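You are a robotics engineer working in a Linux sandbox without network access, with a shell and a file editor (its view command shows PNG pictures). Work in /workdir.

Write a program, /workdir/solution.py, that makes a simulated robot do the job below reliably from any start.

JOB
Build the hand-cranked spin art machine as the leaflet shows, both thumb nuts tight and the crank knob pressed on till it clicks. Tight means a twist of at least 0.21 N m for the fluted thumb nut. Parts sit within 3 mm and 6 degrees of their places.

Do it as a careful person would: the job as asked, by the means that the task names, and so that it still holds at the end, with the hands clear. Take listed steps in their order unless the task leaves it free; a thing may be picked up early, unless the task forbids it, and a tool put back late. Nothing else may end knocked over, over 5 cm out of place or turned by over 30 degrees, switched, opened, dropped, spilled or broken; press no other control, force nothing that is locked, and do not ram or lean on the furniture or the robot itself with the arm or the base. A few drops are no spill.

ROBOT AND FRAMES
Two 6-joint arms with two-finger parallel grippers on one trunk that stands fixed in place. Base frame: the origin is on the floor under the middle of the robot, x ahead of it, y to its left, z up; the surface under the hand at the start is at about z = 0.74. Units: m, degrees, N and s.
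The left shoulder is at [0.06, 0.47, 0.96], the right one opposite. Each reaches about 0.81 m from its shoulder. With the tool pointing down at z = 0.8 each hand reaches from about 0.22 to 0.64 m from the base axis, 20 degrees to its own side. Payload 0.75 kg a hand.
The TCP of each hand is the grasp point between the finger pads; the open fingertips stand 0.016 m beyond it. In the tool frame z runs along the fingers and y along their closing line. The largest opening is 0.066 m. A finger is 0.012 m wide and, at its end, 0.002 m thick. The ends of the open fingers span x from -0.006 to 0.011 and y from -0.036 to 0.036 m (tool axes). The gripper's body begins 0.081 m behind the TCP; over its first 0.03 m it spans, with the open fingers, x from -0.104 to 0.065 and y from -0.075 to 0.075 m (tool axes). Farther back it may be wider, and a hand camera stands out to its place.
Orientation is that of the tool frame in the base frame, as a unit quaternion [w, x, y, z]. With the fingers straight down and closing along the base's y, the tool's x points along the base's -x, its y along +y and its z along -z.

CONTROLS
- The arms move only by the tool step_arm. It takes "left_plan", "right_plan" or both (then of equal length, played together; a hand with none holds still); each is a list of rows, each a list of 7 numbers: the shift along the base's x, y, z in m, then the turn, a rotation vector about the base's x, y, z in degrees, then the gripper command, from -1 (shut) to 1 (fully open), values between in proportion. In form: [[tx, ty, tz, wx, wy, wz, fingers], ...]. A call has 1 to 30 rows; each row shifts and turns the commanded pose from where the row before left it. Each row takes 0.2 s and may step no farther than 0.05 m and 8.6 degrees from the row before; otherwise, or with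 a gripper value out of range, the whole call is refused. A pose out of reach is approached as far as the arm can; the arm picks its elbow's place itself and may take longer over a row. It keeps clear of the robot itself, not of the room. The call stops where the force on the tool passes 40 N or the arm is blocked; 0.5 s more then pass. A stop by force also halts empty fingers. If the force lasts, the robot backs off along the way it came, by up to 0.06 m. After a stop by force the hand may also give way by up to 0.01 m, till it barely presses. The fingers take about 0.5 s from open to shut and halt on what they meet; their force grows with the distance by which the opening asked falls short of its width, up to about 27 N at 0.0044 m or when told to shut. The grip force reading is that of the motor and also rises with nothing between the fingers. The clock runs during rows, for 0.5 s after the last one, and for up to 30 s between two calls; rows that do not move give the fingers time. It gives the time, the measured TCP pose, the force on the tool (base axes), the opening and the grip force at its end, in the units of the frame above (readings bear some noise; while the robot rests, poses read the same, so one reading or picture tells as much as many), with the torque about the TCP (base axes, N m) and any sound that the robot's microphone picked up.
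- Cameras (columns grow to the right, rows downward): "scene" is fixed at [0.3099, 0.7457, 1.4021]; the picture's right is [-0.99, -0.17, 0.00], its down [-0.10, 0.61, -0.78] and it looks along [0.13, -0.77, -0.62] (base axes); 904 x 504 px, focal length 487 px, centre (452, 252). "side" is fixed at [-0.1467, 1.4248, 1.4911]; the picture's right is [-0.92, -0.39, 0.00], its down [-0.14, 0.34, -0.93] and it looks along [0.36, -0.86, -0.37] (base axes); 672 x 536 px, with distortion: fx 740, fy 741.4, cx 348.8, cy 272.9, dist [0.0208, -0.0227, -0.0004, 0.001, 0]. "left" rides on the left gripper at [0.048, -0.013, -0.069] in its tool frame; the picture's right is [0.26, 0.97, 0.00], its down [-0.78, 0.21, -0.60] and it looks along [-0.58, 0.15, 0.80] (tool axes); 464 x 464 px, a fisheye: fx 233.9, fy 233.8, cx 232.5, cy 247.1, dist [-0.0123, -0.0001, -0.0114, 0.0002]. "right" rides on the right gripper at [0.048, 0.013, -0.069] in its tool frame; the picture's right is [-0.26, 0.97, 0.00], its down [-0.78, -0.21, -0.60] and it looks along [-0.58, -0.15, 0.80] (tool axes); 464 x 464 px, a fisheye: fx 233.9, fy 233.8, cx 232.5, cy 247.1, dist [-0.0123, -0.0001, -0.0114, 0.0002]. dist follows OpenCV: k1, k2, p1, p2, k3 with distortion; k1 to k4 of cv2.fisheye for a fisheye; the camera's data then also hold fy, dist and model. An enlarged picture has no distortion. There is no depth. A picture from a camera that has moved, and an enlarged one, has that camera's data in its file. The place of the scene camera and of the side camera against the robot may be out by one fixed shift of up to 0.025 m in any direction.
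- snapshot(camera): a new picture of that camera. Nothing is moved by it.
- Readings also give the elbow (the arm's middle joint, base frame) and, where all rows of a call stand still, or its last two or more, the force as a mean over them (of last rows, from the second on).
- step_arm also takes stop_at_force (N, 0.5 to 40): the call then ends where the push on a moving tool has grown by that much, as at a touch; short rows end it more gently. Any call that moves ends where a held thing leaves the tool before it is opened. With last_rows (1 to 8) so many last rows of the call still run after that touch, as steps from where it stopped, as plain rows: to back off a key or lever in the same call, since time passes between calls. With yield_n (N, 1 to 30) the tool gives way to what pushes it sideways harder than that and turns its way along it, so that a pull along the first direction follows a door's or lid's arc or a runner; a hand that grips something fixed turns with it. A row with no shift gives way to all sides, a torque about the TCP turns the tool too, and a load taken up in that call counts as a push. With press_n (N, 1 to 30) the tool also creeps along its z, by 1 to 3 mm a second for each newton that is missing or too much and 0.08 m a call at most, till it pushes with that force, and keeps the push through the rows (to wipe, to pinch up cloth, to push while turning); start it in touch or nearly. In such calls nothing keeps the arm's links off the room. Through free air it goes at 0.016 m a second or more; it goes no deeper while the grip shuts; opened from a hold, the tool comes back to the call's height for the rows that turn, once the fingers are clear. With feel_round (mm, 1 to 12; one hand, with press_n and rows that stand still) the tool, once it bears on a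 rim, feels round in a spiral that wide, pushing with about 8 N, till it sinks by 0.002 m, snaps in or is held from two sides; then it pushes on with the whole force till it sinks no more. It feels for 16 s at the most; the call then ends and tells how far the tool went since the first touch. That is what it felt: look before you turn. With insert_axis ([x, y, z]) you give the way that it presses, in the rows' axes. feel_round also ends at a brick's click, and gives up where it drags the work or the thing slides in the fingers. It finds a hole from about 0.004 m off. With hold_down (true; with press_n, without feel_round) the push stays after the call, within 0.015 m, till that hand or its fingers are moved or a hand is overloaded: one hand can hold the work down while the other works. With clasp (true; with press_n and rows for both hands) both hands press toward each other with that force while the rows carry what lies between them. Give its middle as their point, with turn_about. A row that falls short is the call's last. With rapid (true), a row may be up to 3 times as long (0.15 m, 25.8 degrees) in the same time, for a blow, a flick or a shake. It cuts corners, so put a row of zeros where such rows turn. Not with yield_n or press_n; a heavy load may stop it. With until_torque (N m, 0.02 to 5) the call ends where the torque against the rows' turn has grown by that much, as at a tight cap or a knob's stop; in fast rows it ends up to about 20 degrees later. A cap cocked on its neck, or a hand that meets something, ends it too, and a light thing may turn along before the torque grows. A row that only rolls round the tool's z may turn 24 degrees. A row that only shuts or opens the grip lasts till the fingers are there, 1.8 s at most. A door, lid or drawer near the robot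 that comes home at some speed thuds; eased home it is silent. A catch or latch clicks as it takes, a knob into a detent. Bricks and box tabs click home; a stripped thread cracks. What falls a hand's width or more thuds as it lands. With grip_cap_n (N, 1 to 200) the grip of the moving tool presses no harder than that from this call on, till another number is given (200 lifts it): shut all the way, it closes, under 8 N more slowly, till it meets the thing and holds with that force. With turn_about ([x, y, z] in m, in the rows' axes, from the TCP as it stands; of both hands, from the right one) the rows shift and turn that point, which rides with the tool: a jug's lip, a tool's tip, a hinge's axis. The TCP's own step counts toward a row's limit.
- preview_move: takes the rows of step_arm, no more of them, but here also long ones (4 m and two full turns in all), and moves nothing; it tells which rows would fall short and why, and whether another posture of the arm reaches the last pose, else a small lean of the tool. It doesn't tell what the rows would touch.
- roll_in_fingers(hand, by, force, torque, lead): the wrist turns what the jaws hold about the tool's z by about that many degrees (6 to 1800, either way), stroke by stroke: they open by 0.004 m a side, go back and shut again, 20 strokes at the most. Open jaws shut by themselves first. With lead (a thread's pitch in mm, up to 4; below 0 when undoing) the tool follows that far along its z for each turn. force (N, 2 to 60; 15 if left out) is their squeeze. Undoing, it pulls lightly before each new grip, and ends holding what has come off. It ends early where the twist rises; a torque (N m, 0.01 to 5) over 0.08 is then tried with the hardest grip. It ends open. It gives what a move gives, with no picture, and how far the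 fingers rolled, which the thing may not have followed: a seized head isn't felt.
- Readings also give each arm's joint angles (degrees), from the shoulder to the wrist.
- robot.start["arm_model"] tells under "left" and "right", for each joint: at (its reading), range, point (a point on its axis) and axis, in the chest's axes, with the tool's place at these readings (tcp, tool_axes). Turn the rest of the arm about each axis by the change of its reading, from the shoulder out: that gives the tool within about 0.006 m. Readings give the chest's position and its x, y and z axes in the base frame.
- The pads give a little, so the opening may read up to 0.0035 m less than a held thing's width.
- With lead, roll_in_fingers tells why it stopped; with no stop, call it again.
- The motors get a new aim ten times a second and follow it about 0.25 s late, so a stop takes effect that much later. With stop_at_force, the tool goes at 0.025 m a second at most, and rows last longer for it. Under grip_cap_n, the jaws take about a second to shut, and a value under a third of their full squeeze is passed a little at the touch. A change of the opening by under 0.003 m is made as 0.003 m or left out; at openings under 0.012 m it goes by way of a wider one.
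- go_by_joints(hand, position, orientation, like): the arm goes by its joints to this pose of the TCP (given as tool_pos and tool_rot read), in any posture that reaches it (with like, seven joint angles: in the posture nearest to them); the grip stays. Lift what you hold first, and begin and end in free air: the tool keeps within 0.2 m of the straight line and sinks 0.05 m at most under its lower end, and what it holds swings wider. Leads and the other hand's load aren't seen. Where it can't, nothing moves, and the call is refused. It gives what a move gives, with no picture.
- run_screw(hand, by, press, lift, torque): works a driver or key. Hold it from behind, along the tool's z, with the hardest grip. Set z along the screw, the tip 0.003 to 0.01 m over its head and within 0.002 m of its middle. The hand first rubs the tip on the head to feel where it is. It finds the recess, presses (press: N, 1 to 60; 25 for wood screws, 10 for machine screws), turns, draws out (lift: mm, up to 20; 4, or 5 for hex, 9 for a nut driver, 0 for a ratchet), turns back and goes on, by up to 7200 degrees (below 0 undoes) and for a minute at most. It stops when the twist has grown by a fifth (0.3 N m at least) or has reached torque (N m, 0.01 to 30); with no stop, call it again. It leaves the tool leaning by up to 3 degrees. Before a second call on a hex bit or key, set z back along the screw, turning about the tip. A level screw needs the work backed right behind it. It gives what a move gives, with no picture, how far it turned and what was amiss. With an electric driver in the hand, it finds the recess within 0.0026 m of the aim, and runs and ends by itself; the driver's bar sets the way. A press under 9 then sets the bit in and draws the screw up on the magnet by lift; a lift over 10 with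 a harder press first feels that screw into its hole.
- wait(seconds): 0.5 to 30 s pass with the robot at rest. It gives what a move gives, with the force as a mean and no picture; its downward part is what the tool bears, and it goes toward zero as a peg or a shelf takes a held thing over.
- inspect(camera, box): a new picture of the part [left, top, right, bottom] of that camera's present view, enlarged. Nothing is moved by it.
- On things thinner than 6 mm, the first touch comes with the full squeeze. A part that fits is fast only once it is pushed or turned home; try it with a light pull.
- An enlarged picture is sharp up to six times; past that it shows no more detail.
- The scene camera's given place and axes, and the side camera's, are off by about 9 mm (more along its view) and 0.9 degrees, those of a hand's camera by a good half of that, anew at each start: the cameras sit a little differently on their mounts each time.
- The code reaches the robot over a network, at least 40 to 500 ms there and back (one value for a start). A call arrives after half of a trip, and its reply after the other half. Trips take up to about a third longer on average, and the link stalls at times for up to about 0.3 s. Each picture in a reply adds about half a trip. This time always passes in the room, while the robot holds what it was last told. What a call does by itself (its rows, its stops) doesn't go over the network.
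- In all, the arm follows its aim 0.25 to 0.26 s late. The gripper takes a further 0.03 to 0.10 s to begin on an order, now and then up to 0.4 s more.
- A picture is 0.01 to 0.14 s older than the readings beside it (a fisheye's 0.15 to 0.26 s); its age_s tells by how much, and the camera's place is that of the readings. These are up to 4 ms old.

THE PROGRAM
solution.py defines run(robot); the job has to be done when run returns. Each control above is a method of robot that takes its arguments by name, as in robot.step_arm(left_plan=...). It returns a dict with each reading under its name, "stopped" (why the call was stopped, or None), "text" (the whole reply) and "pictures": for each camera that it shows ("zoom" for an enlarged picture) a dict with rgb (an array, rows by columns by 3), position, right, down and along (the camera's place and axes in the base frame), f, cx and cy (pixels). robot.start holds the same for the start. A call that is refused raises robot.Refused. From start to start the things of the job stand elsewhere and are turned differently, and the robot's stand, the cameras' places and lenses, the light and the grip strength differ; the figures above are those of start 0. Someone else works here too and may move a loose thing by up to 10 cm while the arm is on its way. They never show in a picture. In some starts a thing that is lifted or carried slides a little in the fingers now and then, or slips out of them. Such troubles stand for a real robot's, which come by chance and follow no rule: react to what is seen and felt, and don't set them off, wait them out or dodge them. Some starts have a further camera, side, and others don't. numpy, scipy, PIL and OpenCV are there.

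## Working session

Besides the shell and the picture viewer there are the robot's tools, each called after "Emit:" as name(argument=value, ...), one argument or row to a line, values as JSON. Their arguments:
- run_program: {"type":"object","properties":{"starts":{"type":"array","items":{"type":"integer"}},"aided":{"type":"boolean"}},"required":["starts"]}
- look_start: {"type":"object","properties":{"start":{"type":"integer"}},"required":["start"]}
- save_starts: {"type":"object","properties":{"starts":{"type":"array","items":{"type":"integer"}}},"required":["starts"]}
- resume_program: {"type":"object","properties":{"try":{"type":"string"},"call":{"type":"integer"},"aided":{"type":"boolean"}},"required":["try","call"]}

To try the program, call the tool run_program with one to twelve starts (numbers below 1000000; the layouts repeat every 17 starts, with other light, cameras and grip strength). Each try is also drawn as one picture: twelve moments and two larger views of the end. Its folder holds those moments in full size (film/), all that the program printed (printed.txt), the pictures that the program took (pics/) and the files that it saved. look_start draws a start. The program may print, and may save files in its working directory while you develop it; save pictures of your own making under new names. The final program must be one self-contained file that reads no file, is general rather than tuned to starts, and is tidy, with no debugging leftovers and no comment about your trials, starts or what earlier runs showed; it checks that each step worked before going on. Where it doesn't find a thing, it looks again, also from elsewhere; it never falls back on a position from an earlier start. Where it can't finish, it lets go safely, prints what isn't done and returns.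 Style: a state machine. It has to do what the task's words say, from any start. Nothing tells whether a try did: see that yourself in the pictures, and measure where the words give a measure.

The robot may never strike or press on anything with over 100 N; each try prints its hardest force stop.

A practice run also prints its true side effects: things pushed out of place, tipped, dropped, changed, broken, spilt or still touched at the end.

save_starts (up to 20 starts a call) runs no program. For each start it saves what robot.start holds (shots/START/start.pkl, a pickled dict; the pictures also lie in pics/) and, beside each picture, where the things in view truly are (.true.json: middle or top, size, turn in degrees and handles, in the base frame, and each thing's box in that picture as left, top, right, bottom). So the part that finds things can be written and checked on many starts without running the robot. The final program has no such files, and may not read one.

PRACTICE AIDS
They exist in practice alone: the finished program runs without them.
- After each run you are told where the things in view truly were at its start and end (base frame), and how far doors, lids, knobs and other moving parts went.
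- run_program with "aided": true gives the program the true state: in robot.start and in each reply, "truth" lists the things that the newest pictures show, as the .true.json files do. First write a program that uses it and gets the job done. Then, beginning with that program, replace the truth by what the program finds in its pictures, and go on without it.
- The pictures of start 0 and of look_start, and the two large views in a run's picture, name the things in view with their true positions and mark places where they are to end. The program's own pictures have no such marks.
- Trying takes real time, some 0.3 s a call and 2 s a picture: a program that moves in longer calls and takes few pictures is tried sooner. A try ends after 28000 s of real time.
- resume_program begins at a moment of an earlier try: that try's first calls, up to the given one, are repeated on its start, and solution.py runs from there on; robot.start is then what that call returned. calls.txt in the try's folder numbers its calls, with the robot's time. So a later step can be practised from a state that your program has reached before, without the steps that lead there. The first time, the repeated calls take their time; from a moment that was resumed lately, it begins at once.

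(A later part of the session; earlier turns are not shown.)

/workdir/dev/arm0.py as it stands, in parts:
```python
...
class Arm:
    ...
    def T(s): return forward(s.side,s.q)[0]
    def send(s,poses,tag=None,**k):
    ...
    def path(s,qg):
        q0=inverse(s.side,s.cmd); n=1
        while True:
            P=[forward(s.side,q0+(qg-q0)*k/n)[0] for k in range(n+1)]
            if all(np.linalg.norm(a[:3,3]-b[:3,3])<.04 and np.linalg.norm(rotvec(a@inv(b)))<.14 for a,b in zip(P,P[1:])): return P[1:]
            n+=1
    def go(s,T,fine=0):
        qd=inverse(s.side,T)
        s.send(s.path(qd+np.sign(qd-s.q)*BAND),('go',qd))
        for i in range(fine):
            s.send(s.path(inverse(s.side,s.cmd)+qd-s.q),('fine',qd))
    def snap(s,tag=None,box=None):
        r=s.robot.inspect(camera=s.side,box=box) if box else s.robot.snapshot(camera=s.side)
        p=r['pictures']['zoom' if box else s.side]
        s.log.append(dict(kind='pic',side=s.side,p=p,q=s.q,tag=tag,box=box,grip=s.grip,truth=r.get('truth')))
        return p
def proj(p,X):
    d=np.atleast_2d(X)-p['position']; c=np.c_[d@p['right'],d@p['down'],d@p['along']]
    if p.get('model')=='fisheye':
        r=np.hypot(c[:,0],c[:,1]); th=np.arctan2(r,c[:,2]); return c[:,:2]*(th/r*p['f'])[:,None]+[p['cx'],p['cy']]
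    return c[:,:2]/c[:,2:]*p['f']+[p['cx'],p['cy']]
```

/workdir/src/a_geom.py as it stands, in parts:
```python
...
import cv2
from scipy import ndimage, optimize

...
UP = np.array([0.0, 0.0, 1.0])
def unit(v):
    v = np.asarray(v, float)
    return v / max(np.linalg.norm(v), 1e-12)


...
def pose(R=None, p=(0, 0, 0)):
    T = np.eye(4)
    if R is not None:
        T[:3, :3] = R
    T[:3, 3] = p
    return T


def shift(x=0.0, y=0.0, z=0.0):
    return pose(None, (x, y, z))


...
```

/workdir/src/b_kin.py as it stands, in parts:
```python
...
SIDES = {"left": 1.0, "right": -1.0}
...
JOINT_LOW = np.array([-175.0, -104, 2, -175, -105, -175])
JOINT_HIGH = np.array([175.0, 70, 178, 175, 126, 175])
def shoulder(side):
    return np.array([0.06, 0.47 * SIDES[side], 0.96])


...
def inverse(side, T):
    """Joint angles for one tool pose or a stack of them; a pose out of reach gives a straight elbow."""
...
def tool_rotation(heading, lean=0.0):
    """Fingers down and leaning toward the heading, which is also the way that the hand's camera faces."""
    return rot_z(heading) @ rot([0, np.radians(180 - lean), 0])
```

View /workdir/dev/m.png

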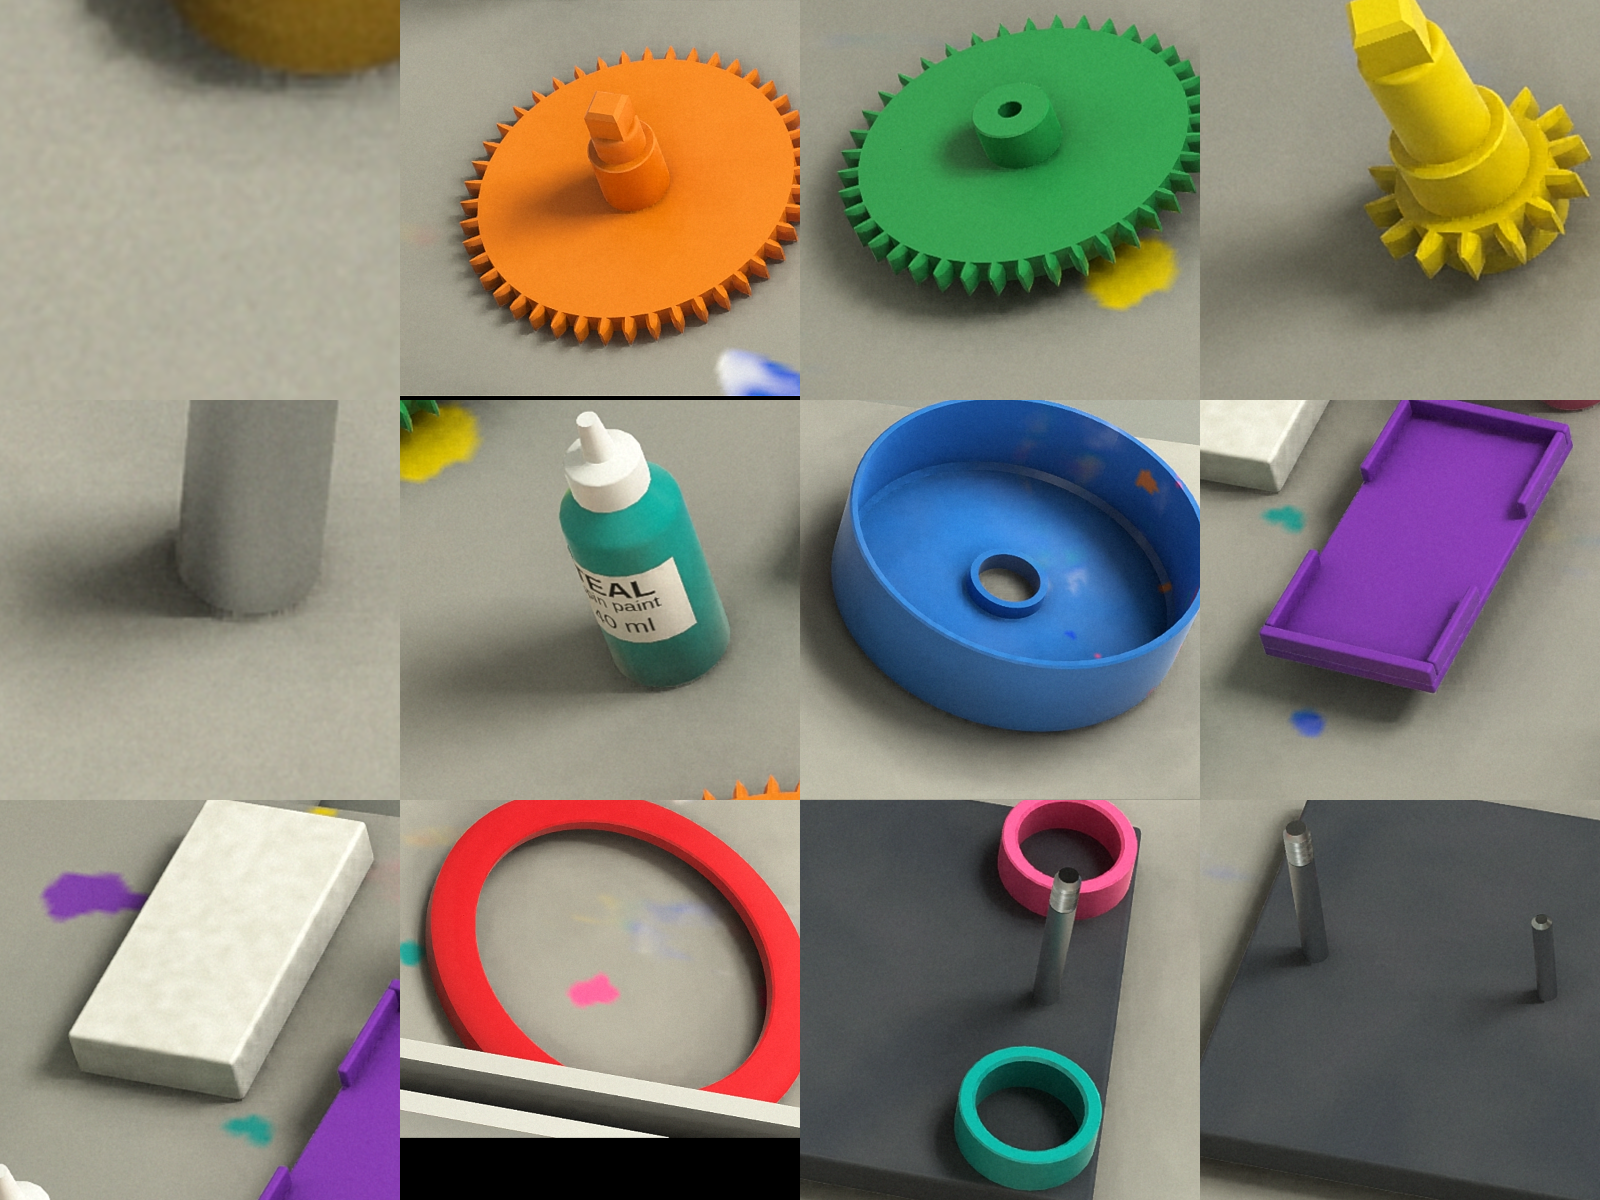

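```bash
cd /workdir; sed -i 's/^from scipy import ndimage, optimize/from scipy import ndimage, optimize, spatial/' src/a_geom.py; cat > src/c_solids.py <<'E'
from b_kin import *


# ---------------------------------------------------------------- solids (sizes are given in mm)

FAR = 1e3


class Cone:
    """A cylinder or truncated cone round an axis parallel to z."""

    def __init__(self, z0, z1, r0, r1=None, at=(0, 0)):
        r1 = r0 if r1 is None else r1
        self.z0, self.z1, self.r0, self.r1 = z0 / 1e3, z1 / 1e3, r0 / 1e3, r1 / 1e3
        self.at = np.array(at, float) / 1e3
        self.slope = (self.r1 - self.r0) / (self.z1 - self.z0)
        self.centre = np.array([*self.at, (self.z0 + self.z1) / 2])
        self.radius = np.hypot(max(self.r0, self.r1), (self.z1 - self.z0) / 2)

    def span(self, eye, rays):
        """Where each ray enters and leaves."""
        dz = np.where(np.abs(rays[:, 2]) < 1e-9, 1e-9, rays[:, 2])
        ta, tb = (self.z0 - eye[2]) / dz, (self.z1 - eye[2]) / dz
        enter, leave = np.minimum(ta, tb), np.maximum(ta, tb)
        e, r = eye[:2] - self.at, self.r0 + self.slope * (eye[2] - self.z0)
        a = rays[:, 0] ** 2 + rays[:, 1] ** 2 - (self.slope * dz) ** 2
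        a = np.where(np.abs(a) < 1e-12, 1e-12, a)
        b = rays[:, :2] @ e - r * self.slope * dz
        disc = b * b - a * (e @ e - r * r)
        root = np.sqrt(np.maximum(disc, 0)) / np.abs(a)
        low, high = -b / a - root, -b / a + root
        steep, widening = a < 0, self.slope * dz > 0
        enter = np.maximum(enter, np.where(steep, np.where(widening, high, -FAR), low))
        leave = np.minimum(leave, np.where(steep, np.where(widening, FAR, low), high))
        return enter, np.where(disc < 0, -FAR, leave)

    def faces(self, points):
        radial = np.linalg.norm(points[:, :2] - self.at, axis=1)
        side = (radial - self.r0 - self.slope * (points[:, 2] - self.z0)) / np.hypot(1, self.slope)
        return np.stack([self.z0 - points[:, 2], points[:, 2] - self.z1, side], 1)

    def normal(self, points):
        face = np.argmax(self.faces(points), 1)[:, None]
        out = points[:, :2] - self.at
        out = out / np.maximum(np.linalg.norm(out, axis=1, keepdims=True), 1e-9)
        side = np.c_[out, np.full(len(out), -self.slope)] / np.hypot(1, self.slope)
        return np.where(face == 0, -UP, np.where(face == 1, UP, side))

    def outline(self, eye, step):
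        """Points on the rims and, seen from the eye, on the flanks, each with the edge's direction."""
        found = []
        for z, r in ((self.z0, self.r0), (self.z1, self.r1)):
            a = np.linspace(0, 2 * np.pi, max(int(2 * np.pi * r / step), 6), endpoint=False)
            c, s = np.cos(a), np.sin(a)
            found.append(np.c_[self.at[0] + r * c, self.at[1] + r * s, 0 * a + z, -s, c, 0 * a])
        e, r = eye[:2] - self.at, self.r0 + self.slope * (eye[2] - self.z0)
        if abs(r) < np.linalg.norm(e):
            for sign in (-1, 1):
                a = np.arctan2(e[1], e[0]) + sign * np.arccos(r / np.linalg.norm(e))
                out = np.array([np.cos(a), np.sin(a)])
                found.append(line_points([*self.at + self.r0 * out, self.z0], [*self.at + self.r1 * out, self.z1], step))
        return found


class Hull:
    """The convex hull of some corners."""

    def __init__(self, corners):
        self.corners = np.array(corners, float) / 1e3
        hull = spatial.ConvexHull(self.corners)
        self.planes = hull.equations[np.unique(hull.equations.round(6), axis=0, return_index=True)[1]]
        on = np.abs(self.faces(self.corners)) < 1e-7
        self.edges = [(i, j) for i in range(len(on)) for j in range(i) if (on[i] & on[j]).sum() >= 2]
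        self.centre = (self.corners.min(0) + self.corners.max(0)) / 2
        self.radius = np.linalg.norm(self.corners - self.centre, axis=1).max()

    def span(self, eye, rays):
        toward = rays @ self.planes[:, :3].T
        toward = np.where(np.abs(toward) < 1e-9, 1e-9, toward)
        t = -self.faces(eye[None]) / toward
        return np.where(toward < 0, t, -FAR).max(1), np.where(toward > 0, t, FAR).min(1)

    def faces(self, points):
        return points @ self.planes[:, :3].T + self.planes[:, 3]

    def normal(self, points):
        return self.planes[np.argmax(self.faces(points), 1), :3]

    def outline(self, eye, step):
        return [line_points(self.corners[i], self.corners[j], step) for i, j in self.edges]


def line_points(a, b, step):
    a, b = np.asarray(a, float), np.asarray(b, float)
    n = int(round(np.linalg.norm(b - a) / step))
    along = ((np.arange(n) + 0.5) / max(n, 1))[:, None]
    return np.c_[a + along * (b - a), np.tile(unit(b - a), (n, 1))]


def block(z0, z1, length, width, at=(0, 0), taper=0.0):
    return Hull([(at[0] + sx * (length / 2 - less), at[1] + sy * (width / 2 - less), z)
                 for z, less in ((z0, 0), (z1, taper)) for sx in (-1, 1) for sy in (-1, 1)])


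class Solid:
    """A convex body of one colour with convex holes. Without a colour it only hides what lies behind it."""

    def __init__(self, colour, body, *holes):
        self.colour, self.body, self.holes = colour, body, holes

    def hit(self, eye, rays):
        """Which rays meet it, how far off, and the surface normals there."""
        enter, leave = self.body.span(eye, rays)
        met = np.flatnonzero((enter < leave) & (leave > 0))
        t, leave, rays = enter[met], leave[met], rays[met]
        wall = np.full(len(met), -1)
        spans = [hole.span(eye, rays) for hole in self.holes]
        for _ in range(min(len(spans), 2)):
            for k, (a, b) in enumerate(spans):
                through = (a <= t + 1e-7) & (t < b)
                t, wall = np.where(through, b, t), np.where(through, k, wall)
        keep = t < leave - 1e-7
        met, t, wall = met[keep], t[keep], wall[keep]
        points = eye + t[:, None] * rays[keep]
        normals = self.body.normal(points)
        for k, hole in enumerate(self.holes):
            normals[wall == k] = -hole.normal(points[wall == k])
        return met, t, normals

    def distance(self, points):
        """A lower bound of the distance from it; below zero inside."""
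        d = self.body.faces(points).max(1)
        for hole in self.holes:
            d = np.maximum(d, -hole.faces(points)[:, 2:].max(1) if isinstance(hole, Cone) else -hole.faces(points).max(1))
        return d


class Shape:
    def __init__(self, solids):
        self.solids = solids
        self.points = self.outline(UP, 0.006)[:, :3]
        self.low, self.high = self.points.min(0), self.points.max(0)
        self.centre = (self.low + self.high) / 2
        self.radius = np.linalg.norm(self.points - self.centre, axis=1).max() + 0.003

    def outline(self, eye, step):
        return np.vstack([edge for solid in self.solids for body in (solid.body, *solid.holes)
                          for edge in body.outline(eye, step)])

    def distance(self, points):
        return np.min([solid.distance(points) for solid in self.solids], 0)


def turned(colour, profile, bore=(), at=(0, 0)):
    """Solids of a turned part from its outer profile and its bore's, both as (z, r) from the bottom up."""
    def cones(points):
        return [Cone(z0, z1, r0, r1, at) for (z0, r0), (z1, r1) in zip(points, points[1:]) if z1 > z0]
    holes = cones(bore)
    solids = []
    for body in cones(profile):
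        cut = []
        for hole in holes:
            z0, z1 = max(hole.z0, body.z0), min(hole.z1, body.z1)
            if z1 > z0:
                r0, r1 = (hole.r0 + hole.slope * (z - hole.z0) for z in (z0, z1))
                cut.append(Cone(z0 * 1e3, z1 * 1e3, r0 * 1e3, r1 * 1e3, at))
        solids.append(Solid(colour, body, *cut))
    return solids


def near_sphere(eye, rays, centre, radius):
    to = centre - eye
    if to @ to <= radius * radius:
        return np.arange(len(rays))
    return np.flatnonzero(rays @ to >= np.sqrt(to @ to - radius * radius))
E
python3 - <<'E'
import pickle, cv2, numpy as np, sys
sys.path.insert(0,'/workdir/dev')
from arm0 import *
st=pickle.load(open('/workdir/shots/5/start.pkl','rb')); p=st['pictures']['scene']
def bp(u,v,z):
    d=p['along']+p['right']*(u-p['cx'])/p['f']+p['down']*(v-p['cy'])/p['f']; return p['position']+d*(z-p['position'][2])/d[2]
import json
for t in json.load(open('/workdir/shots/5/pics/000_scene.true.json'))['things']:
    if 'bush' in t['name']: b=t['box']; print(bp((b[0]+b[2])/2,(b[1]+b[3])/2,.744)-t['centre'])
for u,v in [(523.4,340.4),(395.8,328.8),(546.6,237),(545,252)]: print(bp(u,v,.75))
E
```

```text
[-0.00605595  0.01732223  0.        ]
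[-0.00634011  0.02064445  0.        ]
[-0.00546981  0.01729339  0.        ]
[0.31520221 0.22939822 0.75      ]
[0.53691492 0.25976292 0.75      ]
[ 0.31001309 -0.08830173  0.75      ]
[ 0.30731715 -0.03239806  0.75      ]
```

```bash
cd /workdir; cat > solution.py <<'E'
import sys; sys.path.insert(0,'/workdir/dev')
from arm0 import *
def run(robot):
    log=[dict(kind='start',r=robot.start)]
    tr=robot.start['truth']
    tr=tr['things'] if isinstance(tr,dict) else tr
    arms={s:Arm(robot,s,log) for s in SIDES}
    def park(s): arms[s].go(pose(tool_rotation(20*SIDES[s]),(0.33,0.6*SIDES[s],1.03)))
    for s in SIDES: park(s)
    pts=[(t['name'],np.array(t['centre']),max(t['size'])) for t in tr]
    pts+=[('knob',np.array([.321,.211,.75]),.04),('arm',np.array([.543,.241,.75]),.06),('nut',np.array([.316,-.106,.75]),.03),('nut',np.array([.313,-.05,.75]),.03)]
    pts+=[('stud',np.array([.47,.145,.78]),.09),('stud',np.array([.48,-.165,.78]),.07),('pin',np.array([.477,-.095,.77]),.04),('boss',np.array([.606,.04,.75]),.06),('hole',np.array([.606,-.13,.75]),.12)]
    for s,a in arms.items():
        for n,c,size in pts:
            if c[1]*SIDES[s]<0 or size>.3: continue
            hd=np.degrees(np.arctan2(*(c-shoulder(s))[1::-1]))
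            for kind,opts in (('top',[(l,d,z,12) for z in(.865,.9) for l in (5,12,20,28) for d in (0,20,-20)]),('low',[(l,d,.87,30) for l in (38,30,22) for d in (0,30,-30,60,-60,90,-90)])):
                for lean,dh,z,off in opts:
                    if size>.1 and kind=='top': z+=.04
                    R=tool_rotation(hd+dh,lean); cam=R@[0.048,-0.013*SIDES[s],-0.069]; d=R@unit([-np.sin(np.radians(off)),.15*SIDES[s]*off/30,np.cos(np.radians(off))])
                    dist=(z+cam[2]-c[2])/-d[2]; T=pose(R,c-d*dist-cam); q=inverse(s,T)
                    if q[2]<33 or q[2]>140 or abs(q[0])>100 or q[4]<20 or T[0,3]<.2 or (q<JOINT_LOW+5).any() or (q>JOINT_HIGH-3).any(): continue
                    a.go(T); p=a.snap((n,kind)); u,v=proj(p,c)[0]; h=max(38,size*.6/dist*234+18)
                    a.snap((n,kind),[int(max(u-h,0)),int(max(v-h,0)),int(u+h),int(v+h)])
                    break
        # fingers against the bare table
        a.go(pose(tool_rotation(30*SIDES[s],-10),(0.42,0.66*SIDES[s],0.87)))
        for g in (1,0.4,-0.3,-1):
            a.grip=g; a.send([a.cmd]*4); a.snap(('fingers',g)); a.snap(('fingers',g),[132,110,332,310])
        for hd in (0,90):
            a.grip=.3; a.go(pose(tool_rotation(hd*-SIDES[s],0),(0.38,0.25*SIDES[s],0.9)))
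            u,v=proj(robot.start['pictures']['scene'],a.T[:3,3]+[0,0,.1])[0]
            log.append(dict(kind='scene',p=robot.inspect(camera='scene',box=[int(u-170),int(v-110),int(u+170),int(v+110)])['pictures']['zoom'],tag='hand',q=a.q,side=s))
        park(s)
    pickle.dump(log,open('log.pkl','wb'))
E
```

```text
(no output)
```

Emit:
run_program(
  starts=[5],
  aided=true,
)

```text
start 5: the program ran to its end; ended at 202 s after 176 calls; force stops 0; side effects: none; picture: runs/007_start5/film.png
truly, at the start (base frame, m): spin art base middle [0.474, -0.011, 0.777], turned -88.0 degrees; brass bush middle [0.355, 0.011, 0.744], turned 89.0 degrees; brass bush middle [0.392, 0.235, 0.744], turned -23.0 degrees; brass bush middle [0.348, -0.183, 0.744], turned -168.0 degrees; crank gear middle [0.618, -0.28, 0.767], turned -74.0 degrees; double gear middle [0.48, -0.498, 0.755], turned 85.0 degrees; spindle gear middle [0.376, -0.505, 0.775], turned -138.0 degrees; spacer pillar middle [0.288, -0.286, 0.76], turned 117.0 degrees; spacer pillar middle [0.309, 0.02, 0.76], turned -116.0 degrees; bridge bar middle [0.606, -0.009, 0.75], turned -90.0 degrees; spin paint bottle middle [0.601, -0.425, 0.784], turned 25.0 degrees; spin paint bottle middle [0.34, -0.276, 0.784], turned 103.0 degrees; splash bowl middle [0.407, 0.383, 0.766], turned -73.0 degrees; canvas cradle middle [0.468, -0.267, 0.752], turned 3.0 degrees; mini canvas middle [0.37, -0.362, 0.748], turned 11.0 degrees; guard ring middle [0.715, 0.391, 0.748], turned 94.0 degrees
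truly, at the end (base frame, m): spin art base middle [0.474, -0.011, 0.777], turned -88.0 degrees; brass bush middle [0.355, 0.011, 0.744], turned 89.0 degrees; brass bush middle [0.392, 0.235, 0.744], turned -23.0 degrees; brass bush middle [0.348, -0.183, 0.744], turned -168.0 degrees; crank gear middle [0.618, -0.28, 0.767], turned -74.0 degrees; double gear middle [0.48, -0.498, 0.755], turned 85.0 degrees; spindle gear middle [0.376, -0.505, 0.775], turned -138.0 degrees; spacer pillar middle [0.288, -0.286, 0.76], turned 117.0 degrees; spacer pillar middle [0.309, 0.02, 0.76], turned -116.0 degrees; bridge bar middle [0.606, -0.009, 0.75], turned -90.0 degrees; spin paint bottle middle [0.601, -0.425, 0.784], turned 25.0 degrees; spin paint bottle middle [0.34, -0.276, 0.784], turned 103.0 degrees; splash bowl middle [0.407, 0.383, 0.766], turned -73.0 degrees; canvas cradle middle [0.468, -0.267, 0.752], turned 3.0 degrees; mini canvas middle [0.37, -0.362, 0.748], turned 11.0 degrees; guard ring middle [0.715, 0.391, 0.748], turned 94.0 degrees
stopped in row 12 (right hand): the arm was blocked (forearm on something outside); the commanded pose is now the measured one
stopped in row 15 (right hand): the arm was blocked (forearm on something outside); the commanded pose is now the measured one
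```

```bash
cd /workdir; python3 - <<'E'
import pickle, cv2, numpy as np
L=pickle.load(open('runs/007_start5/log.pkl','rb'))
P=[(i,e) for i,e in enumerate(L) if e['kind']=='pic' and e['box']]
print([(i,e['tag'][0][-8:],str(e['tag'][1])[:3]) for i,e in P])
sel=[]
for n in ['knob','arm','nut','brass bush','spacer pillar','spindle gear']:
    for k in('top','low'):
        c=[e for i,e in P if e['tag']==(n,k)]
        sel.append(c[0]['p']['rgb'][::-1,::-1] if c else np.zeros((464,464,3),np.uint8))
cv2.imwrite('dev/m.png',np.vstack([np.hstack(sel[i:i+4]) for i in (0,4,8)])[...,::-1])
E
```

```text
[(5, 'ass bush', 'top'), (8, 'ass bush', 'low'), (11, 'ass bush', 'top'), (14, 'ass bush', 'low'), (17, 'r pillar', 'top'), (20, 'r pillar', 'low'), (23, 'ash bowl', 'top'), (26, 'ash bowl', 'low'), (29, 'ard ring', 'top'), (32, 'ard ring', 'low'), (35, 'knob', 'top'), (38, 'knob', 'low'), (41, 'arm', 'top'), (44, 'arm', 'low'), (47, 'stud', 'top'), (50, 'stud', 'low'), (53, 'boss', 'top'), (56, 'boss', 'low'), (60, 'fingers', '1'), (63, 'fingers', '0.4'), (66, 'fingers', '-0.'), (69, 'fingers', '-1'), (77, 'ass bush', 'top'), (80, 'ass bush', 'low'), (83, 'ank gear', 'top'), (86, 'ank gear', 'low'), (89, 'ble gear', 'top'), (92, 'ble gear', 'low'), (95, 'dle gear', 'top'), (98, 'dle gear', 'low'), (101, 'r pillar', 'top'), (104, 'r pillar', 'low'), (107, 't bottle', 'top'), (110, 't bottle', 'low'), (113, 't bottle', 'top'), (116, 't bottle', 'low'), (119, 's cradle', 'top'), (122, 's cradle', 'low'), (125, 'i canvas', 'top'), (128, 'i canvas', 'low'), (131, 'nut', 'top'), (134, 'nut', 'low'), (137, 'nut', 'top'), (140, 'nut', 'low'), (143, 'stud', 'top'), (146, 'stud', 'low'), (149, 'pin', 'top'), (152, 'pin', 'low'), (155, 'hole', 'top'), (158, 'hole', 'low'), (162, 'fingers',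 '1'), (165, 'fingers', '0.4'), (168, 'fingers', '-0.'), (171, 'fingers', '-1')]
```

View /workdir/dev/m.png

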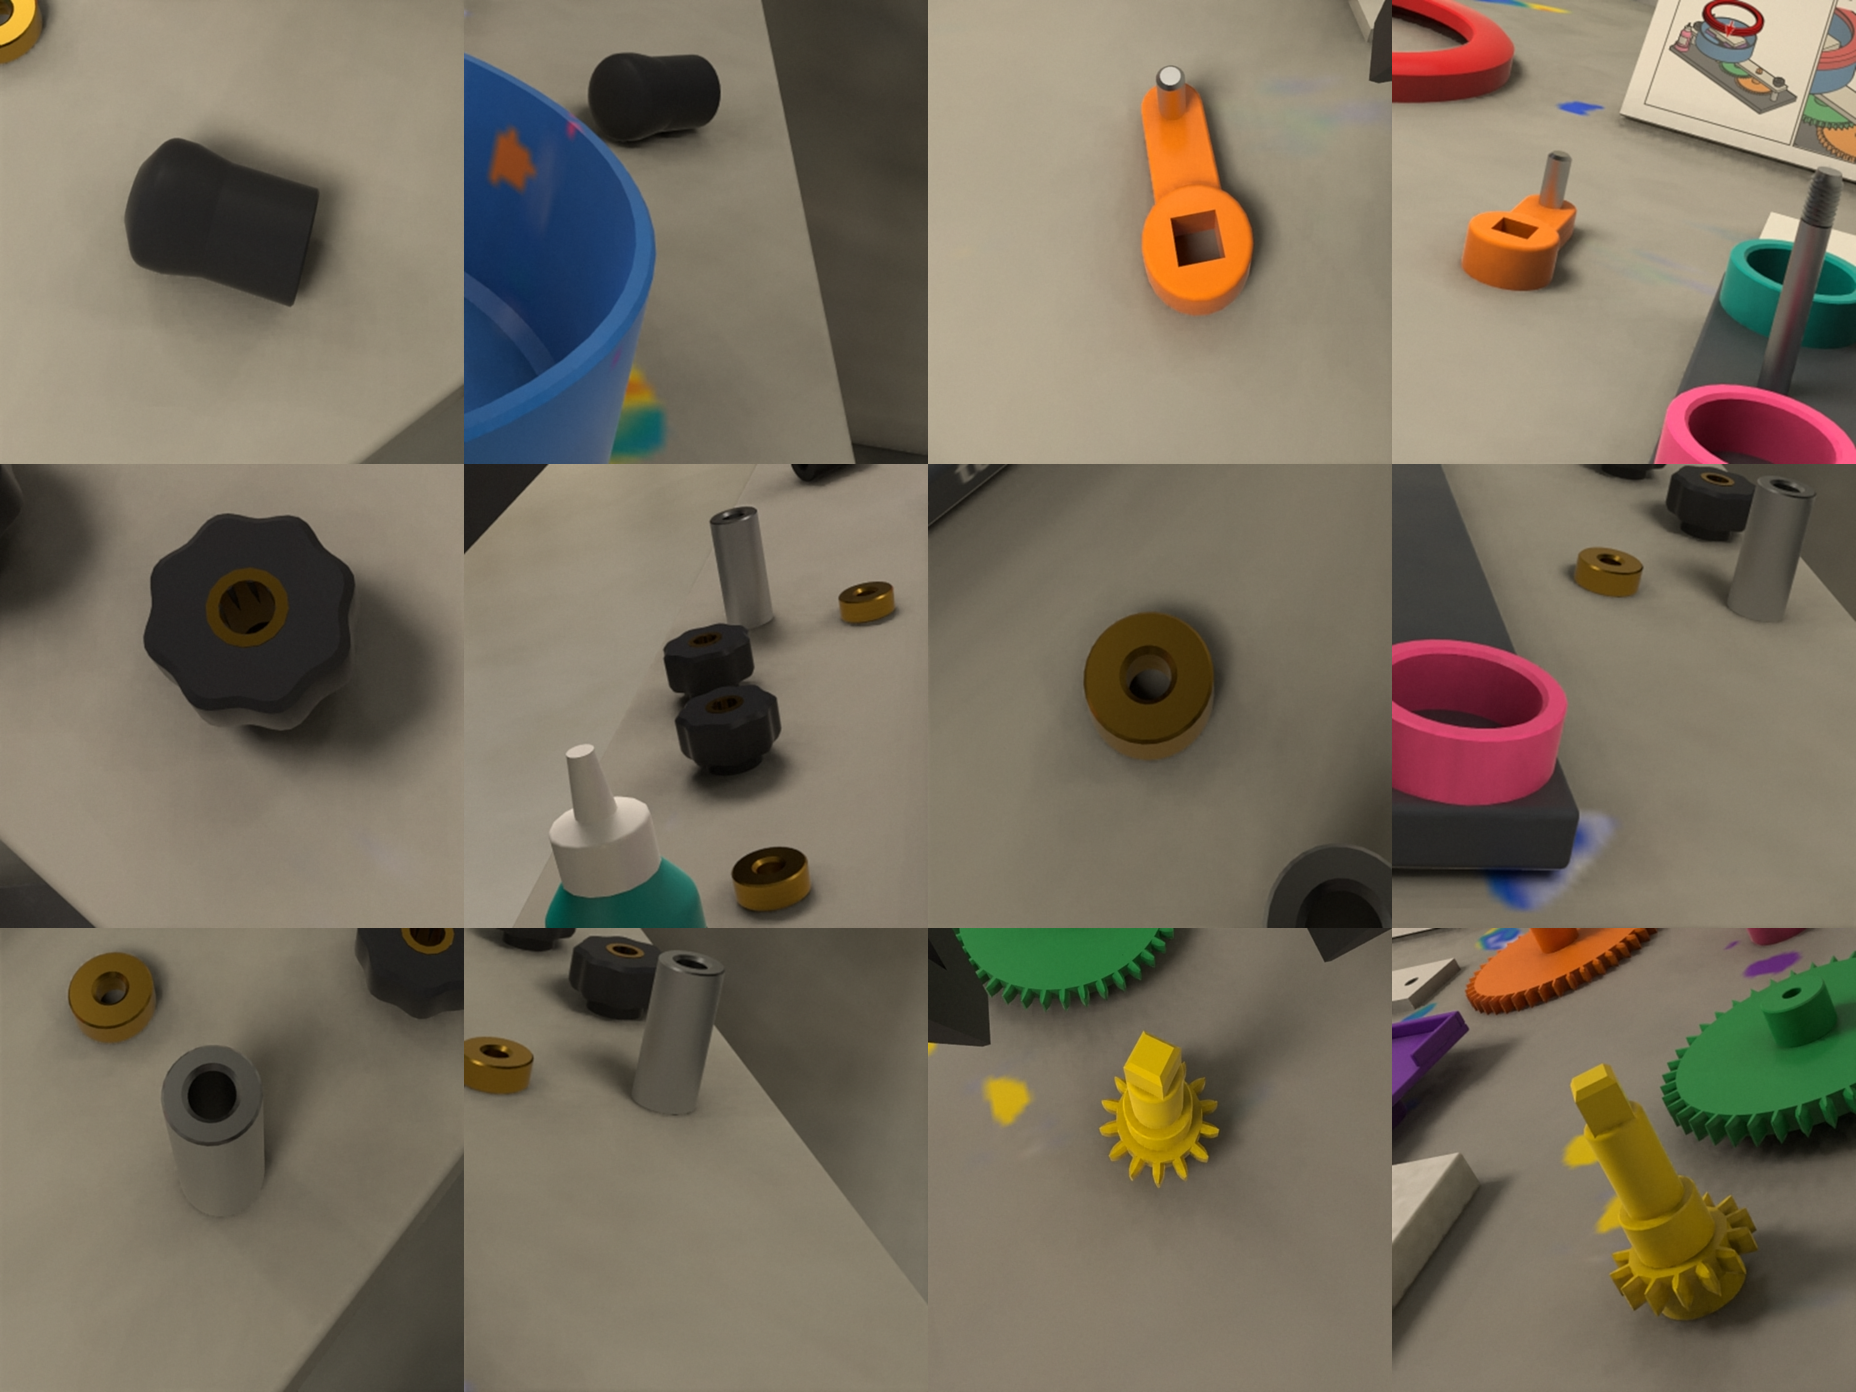

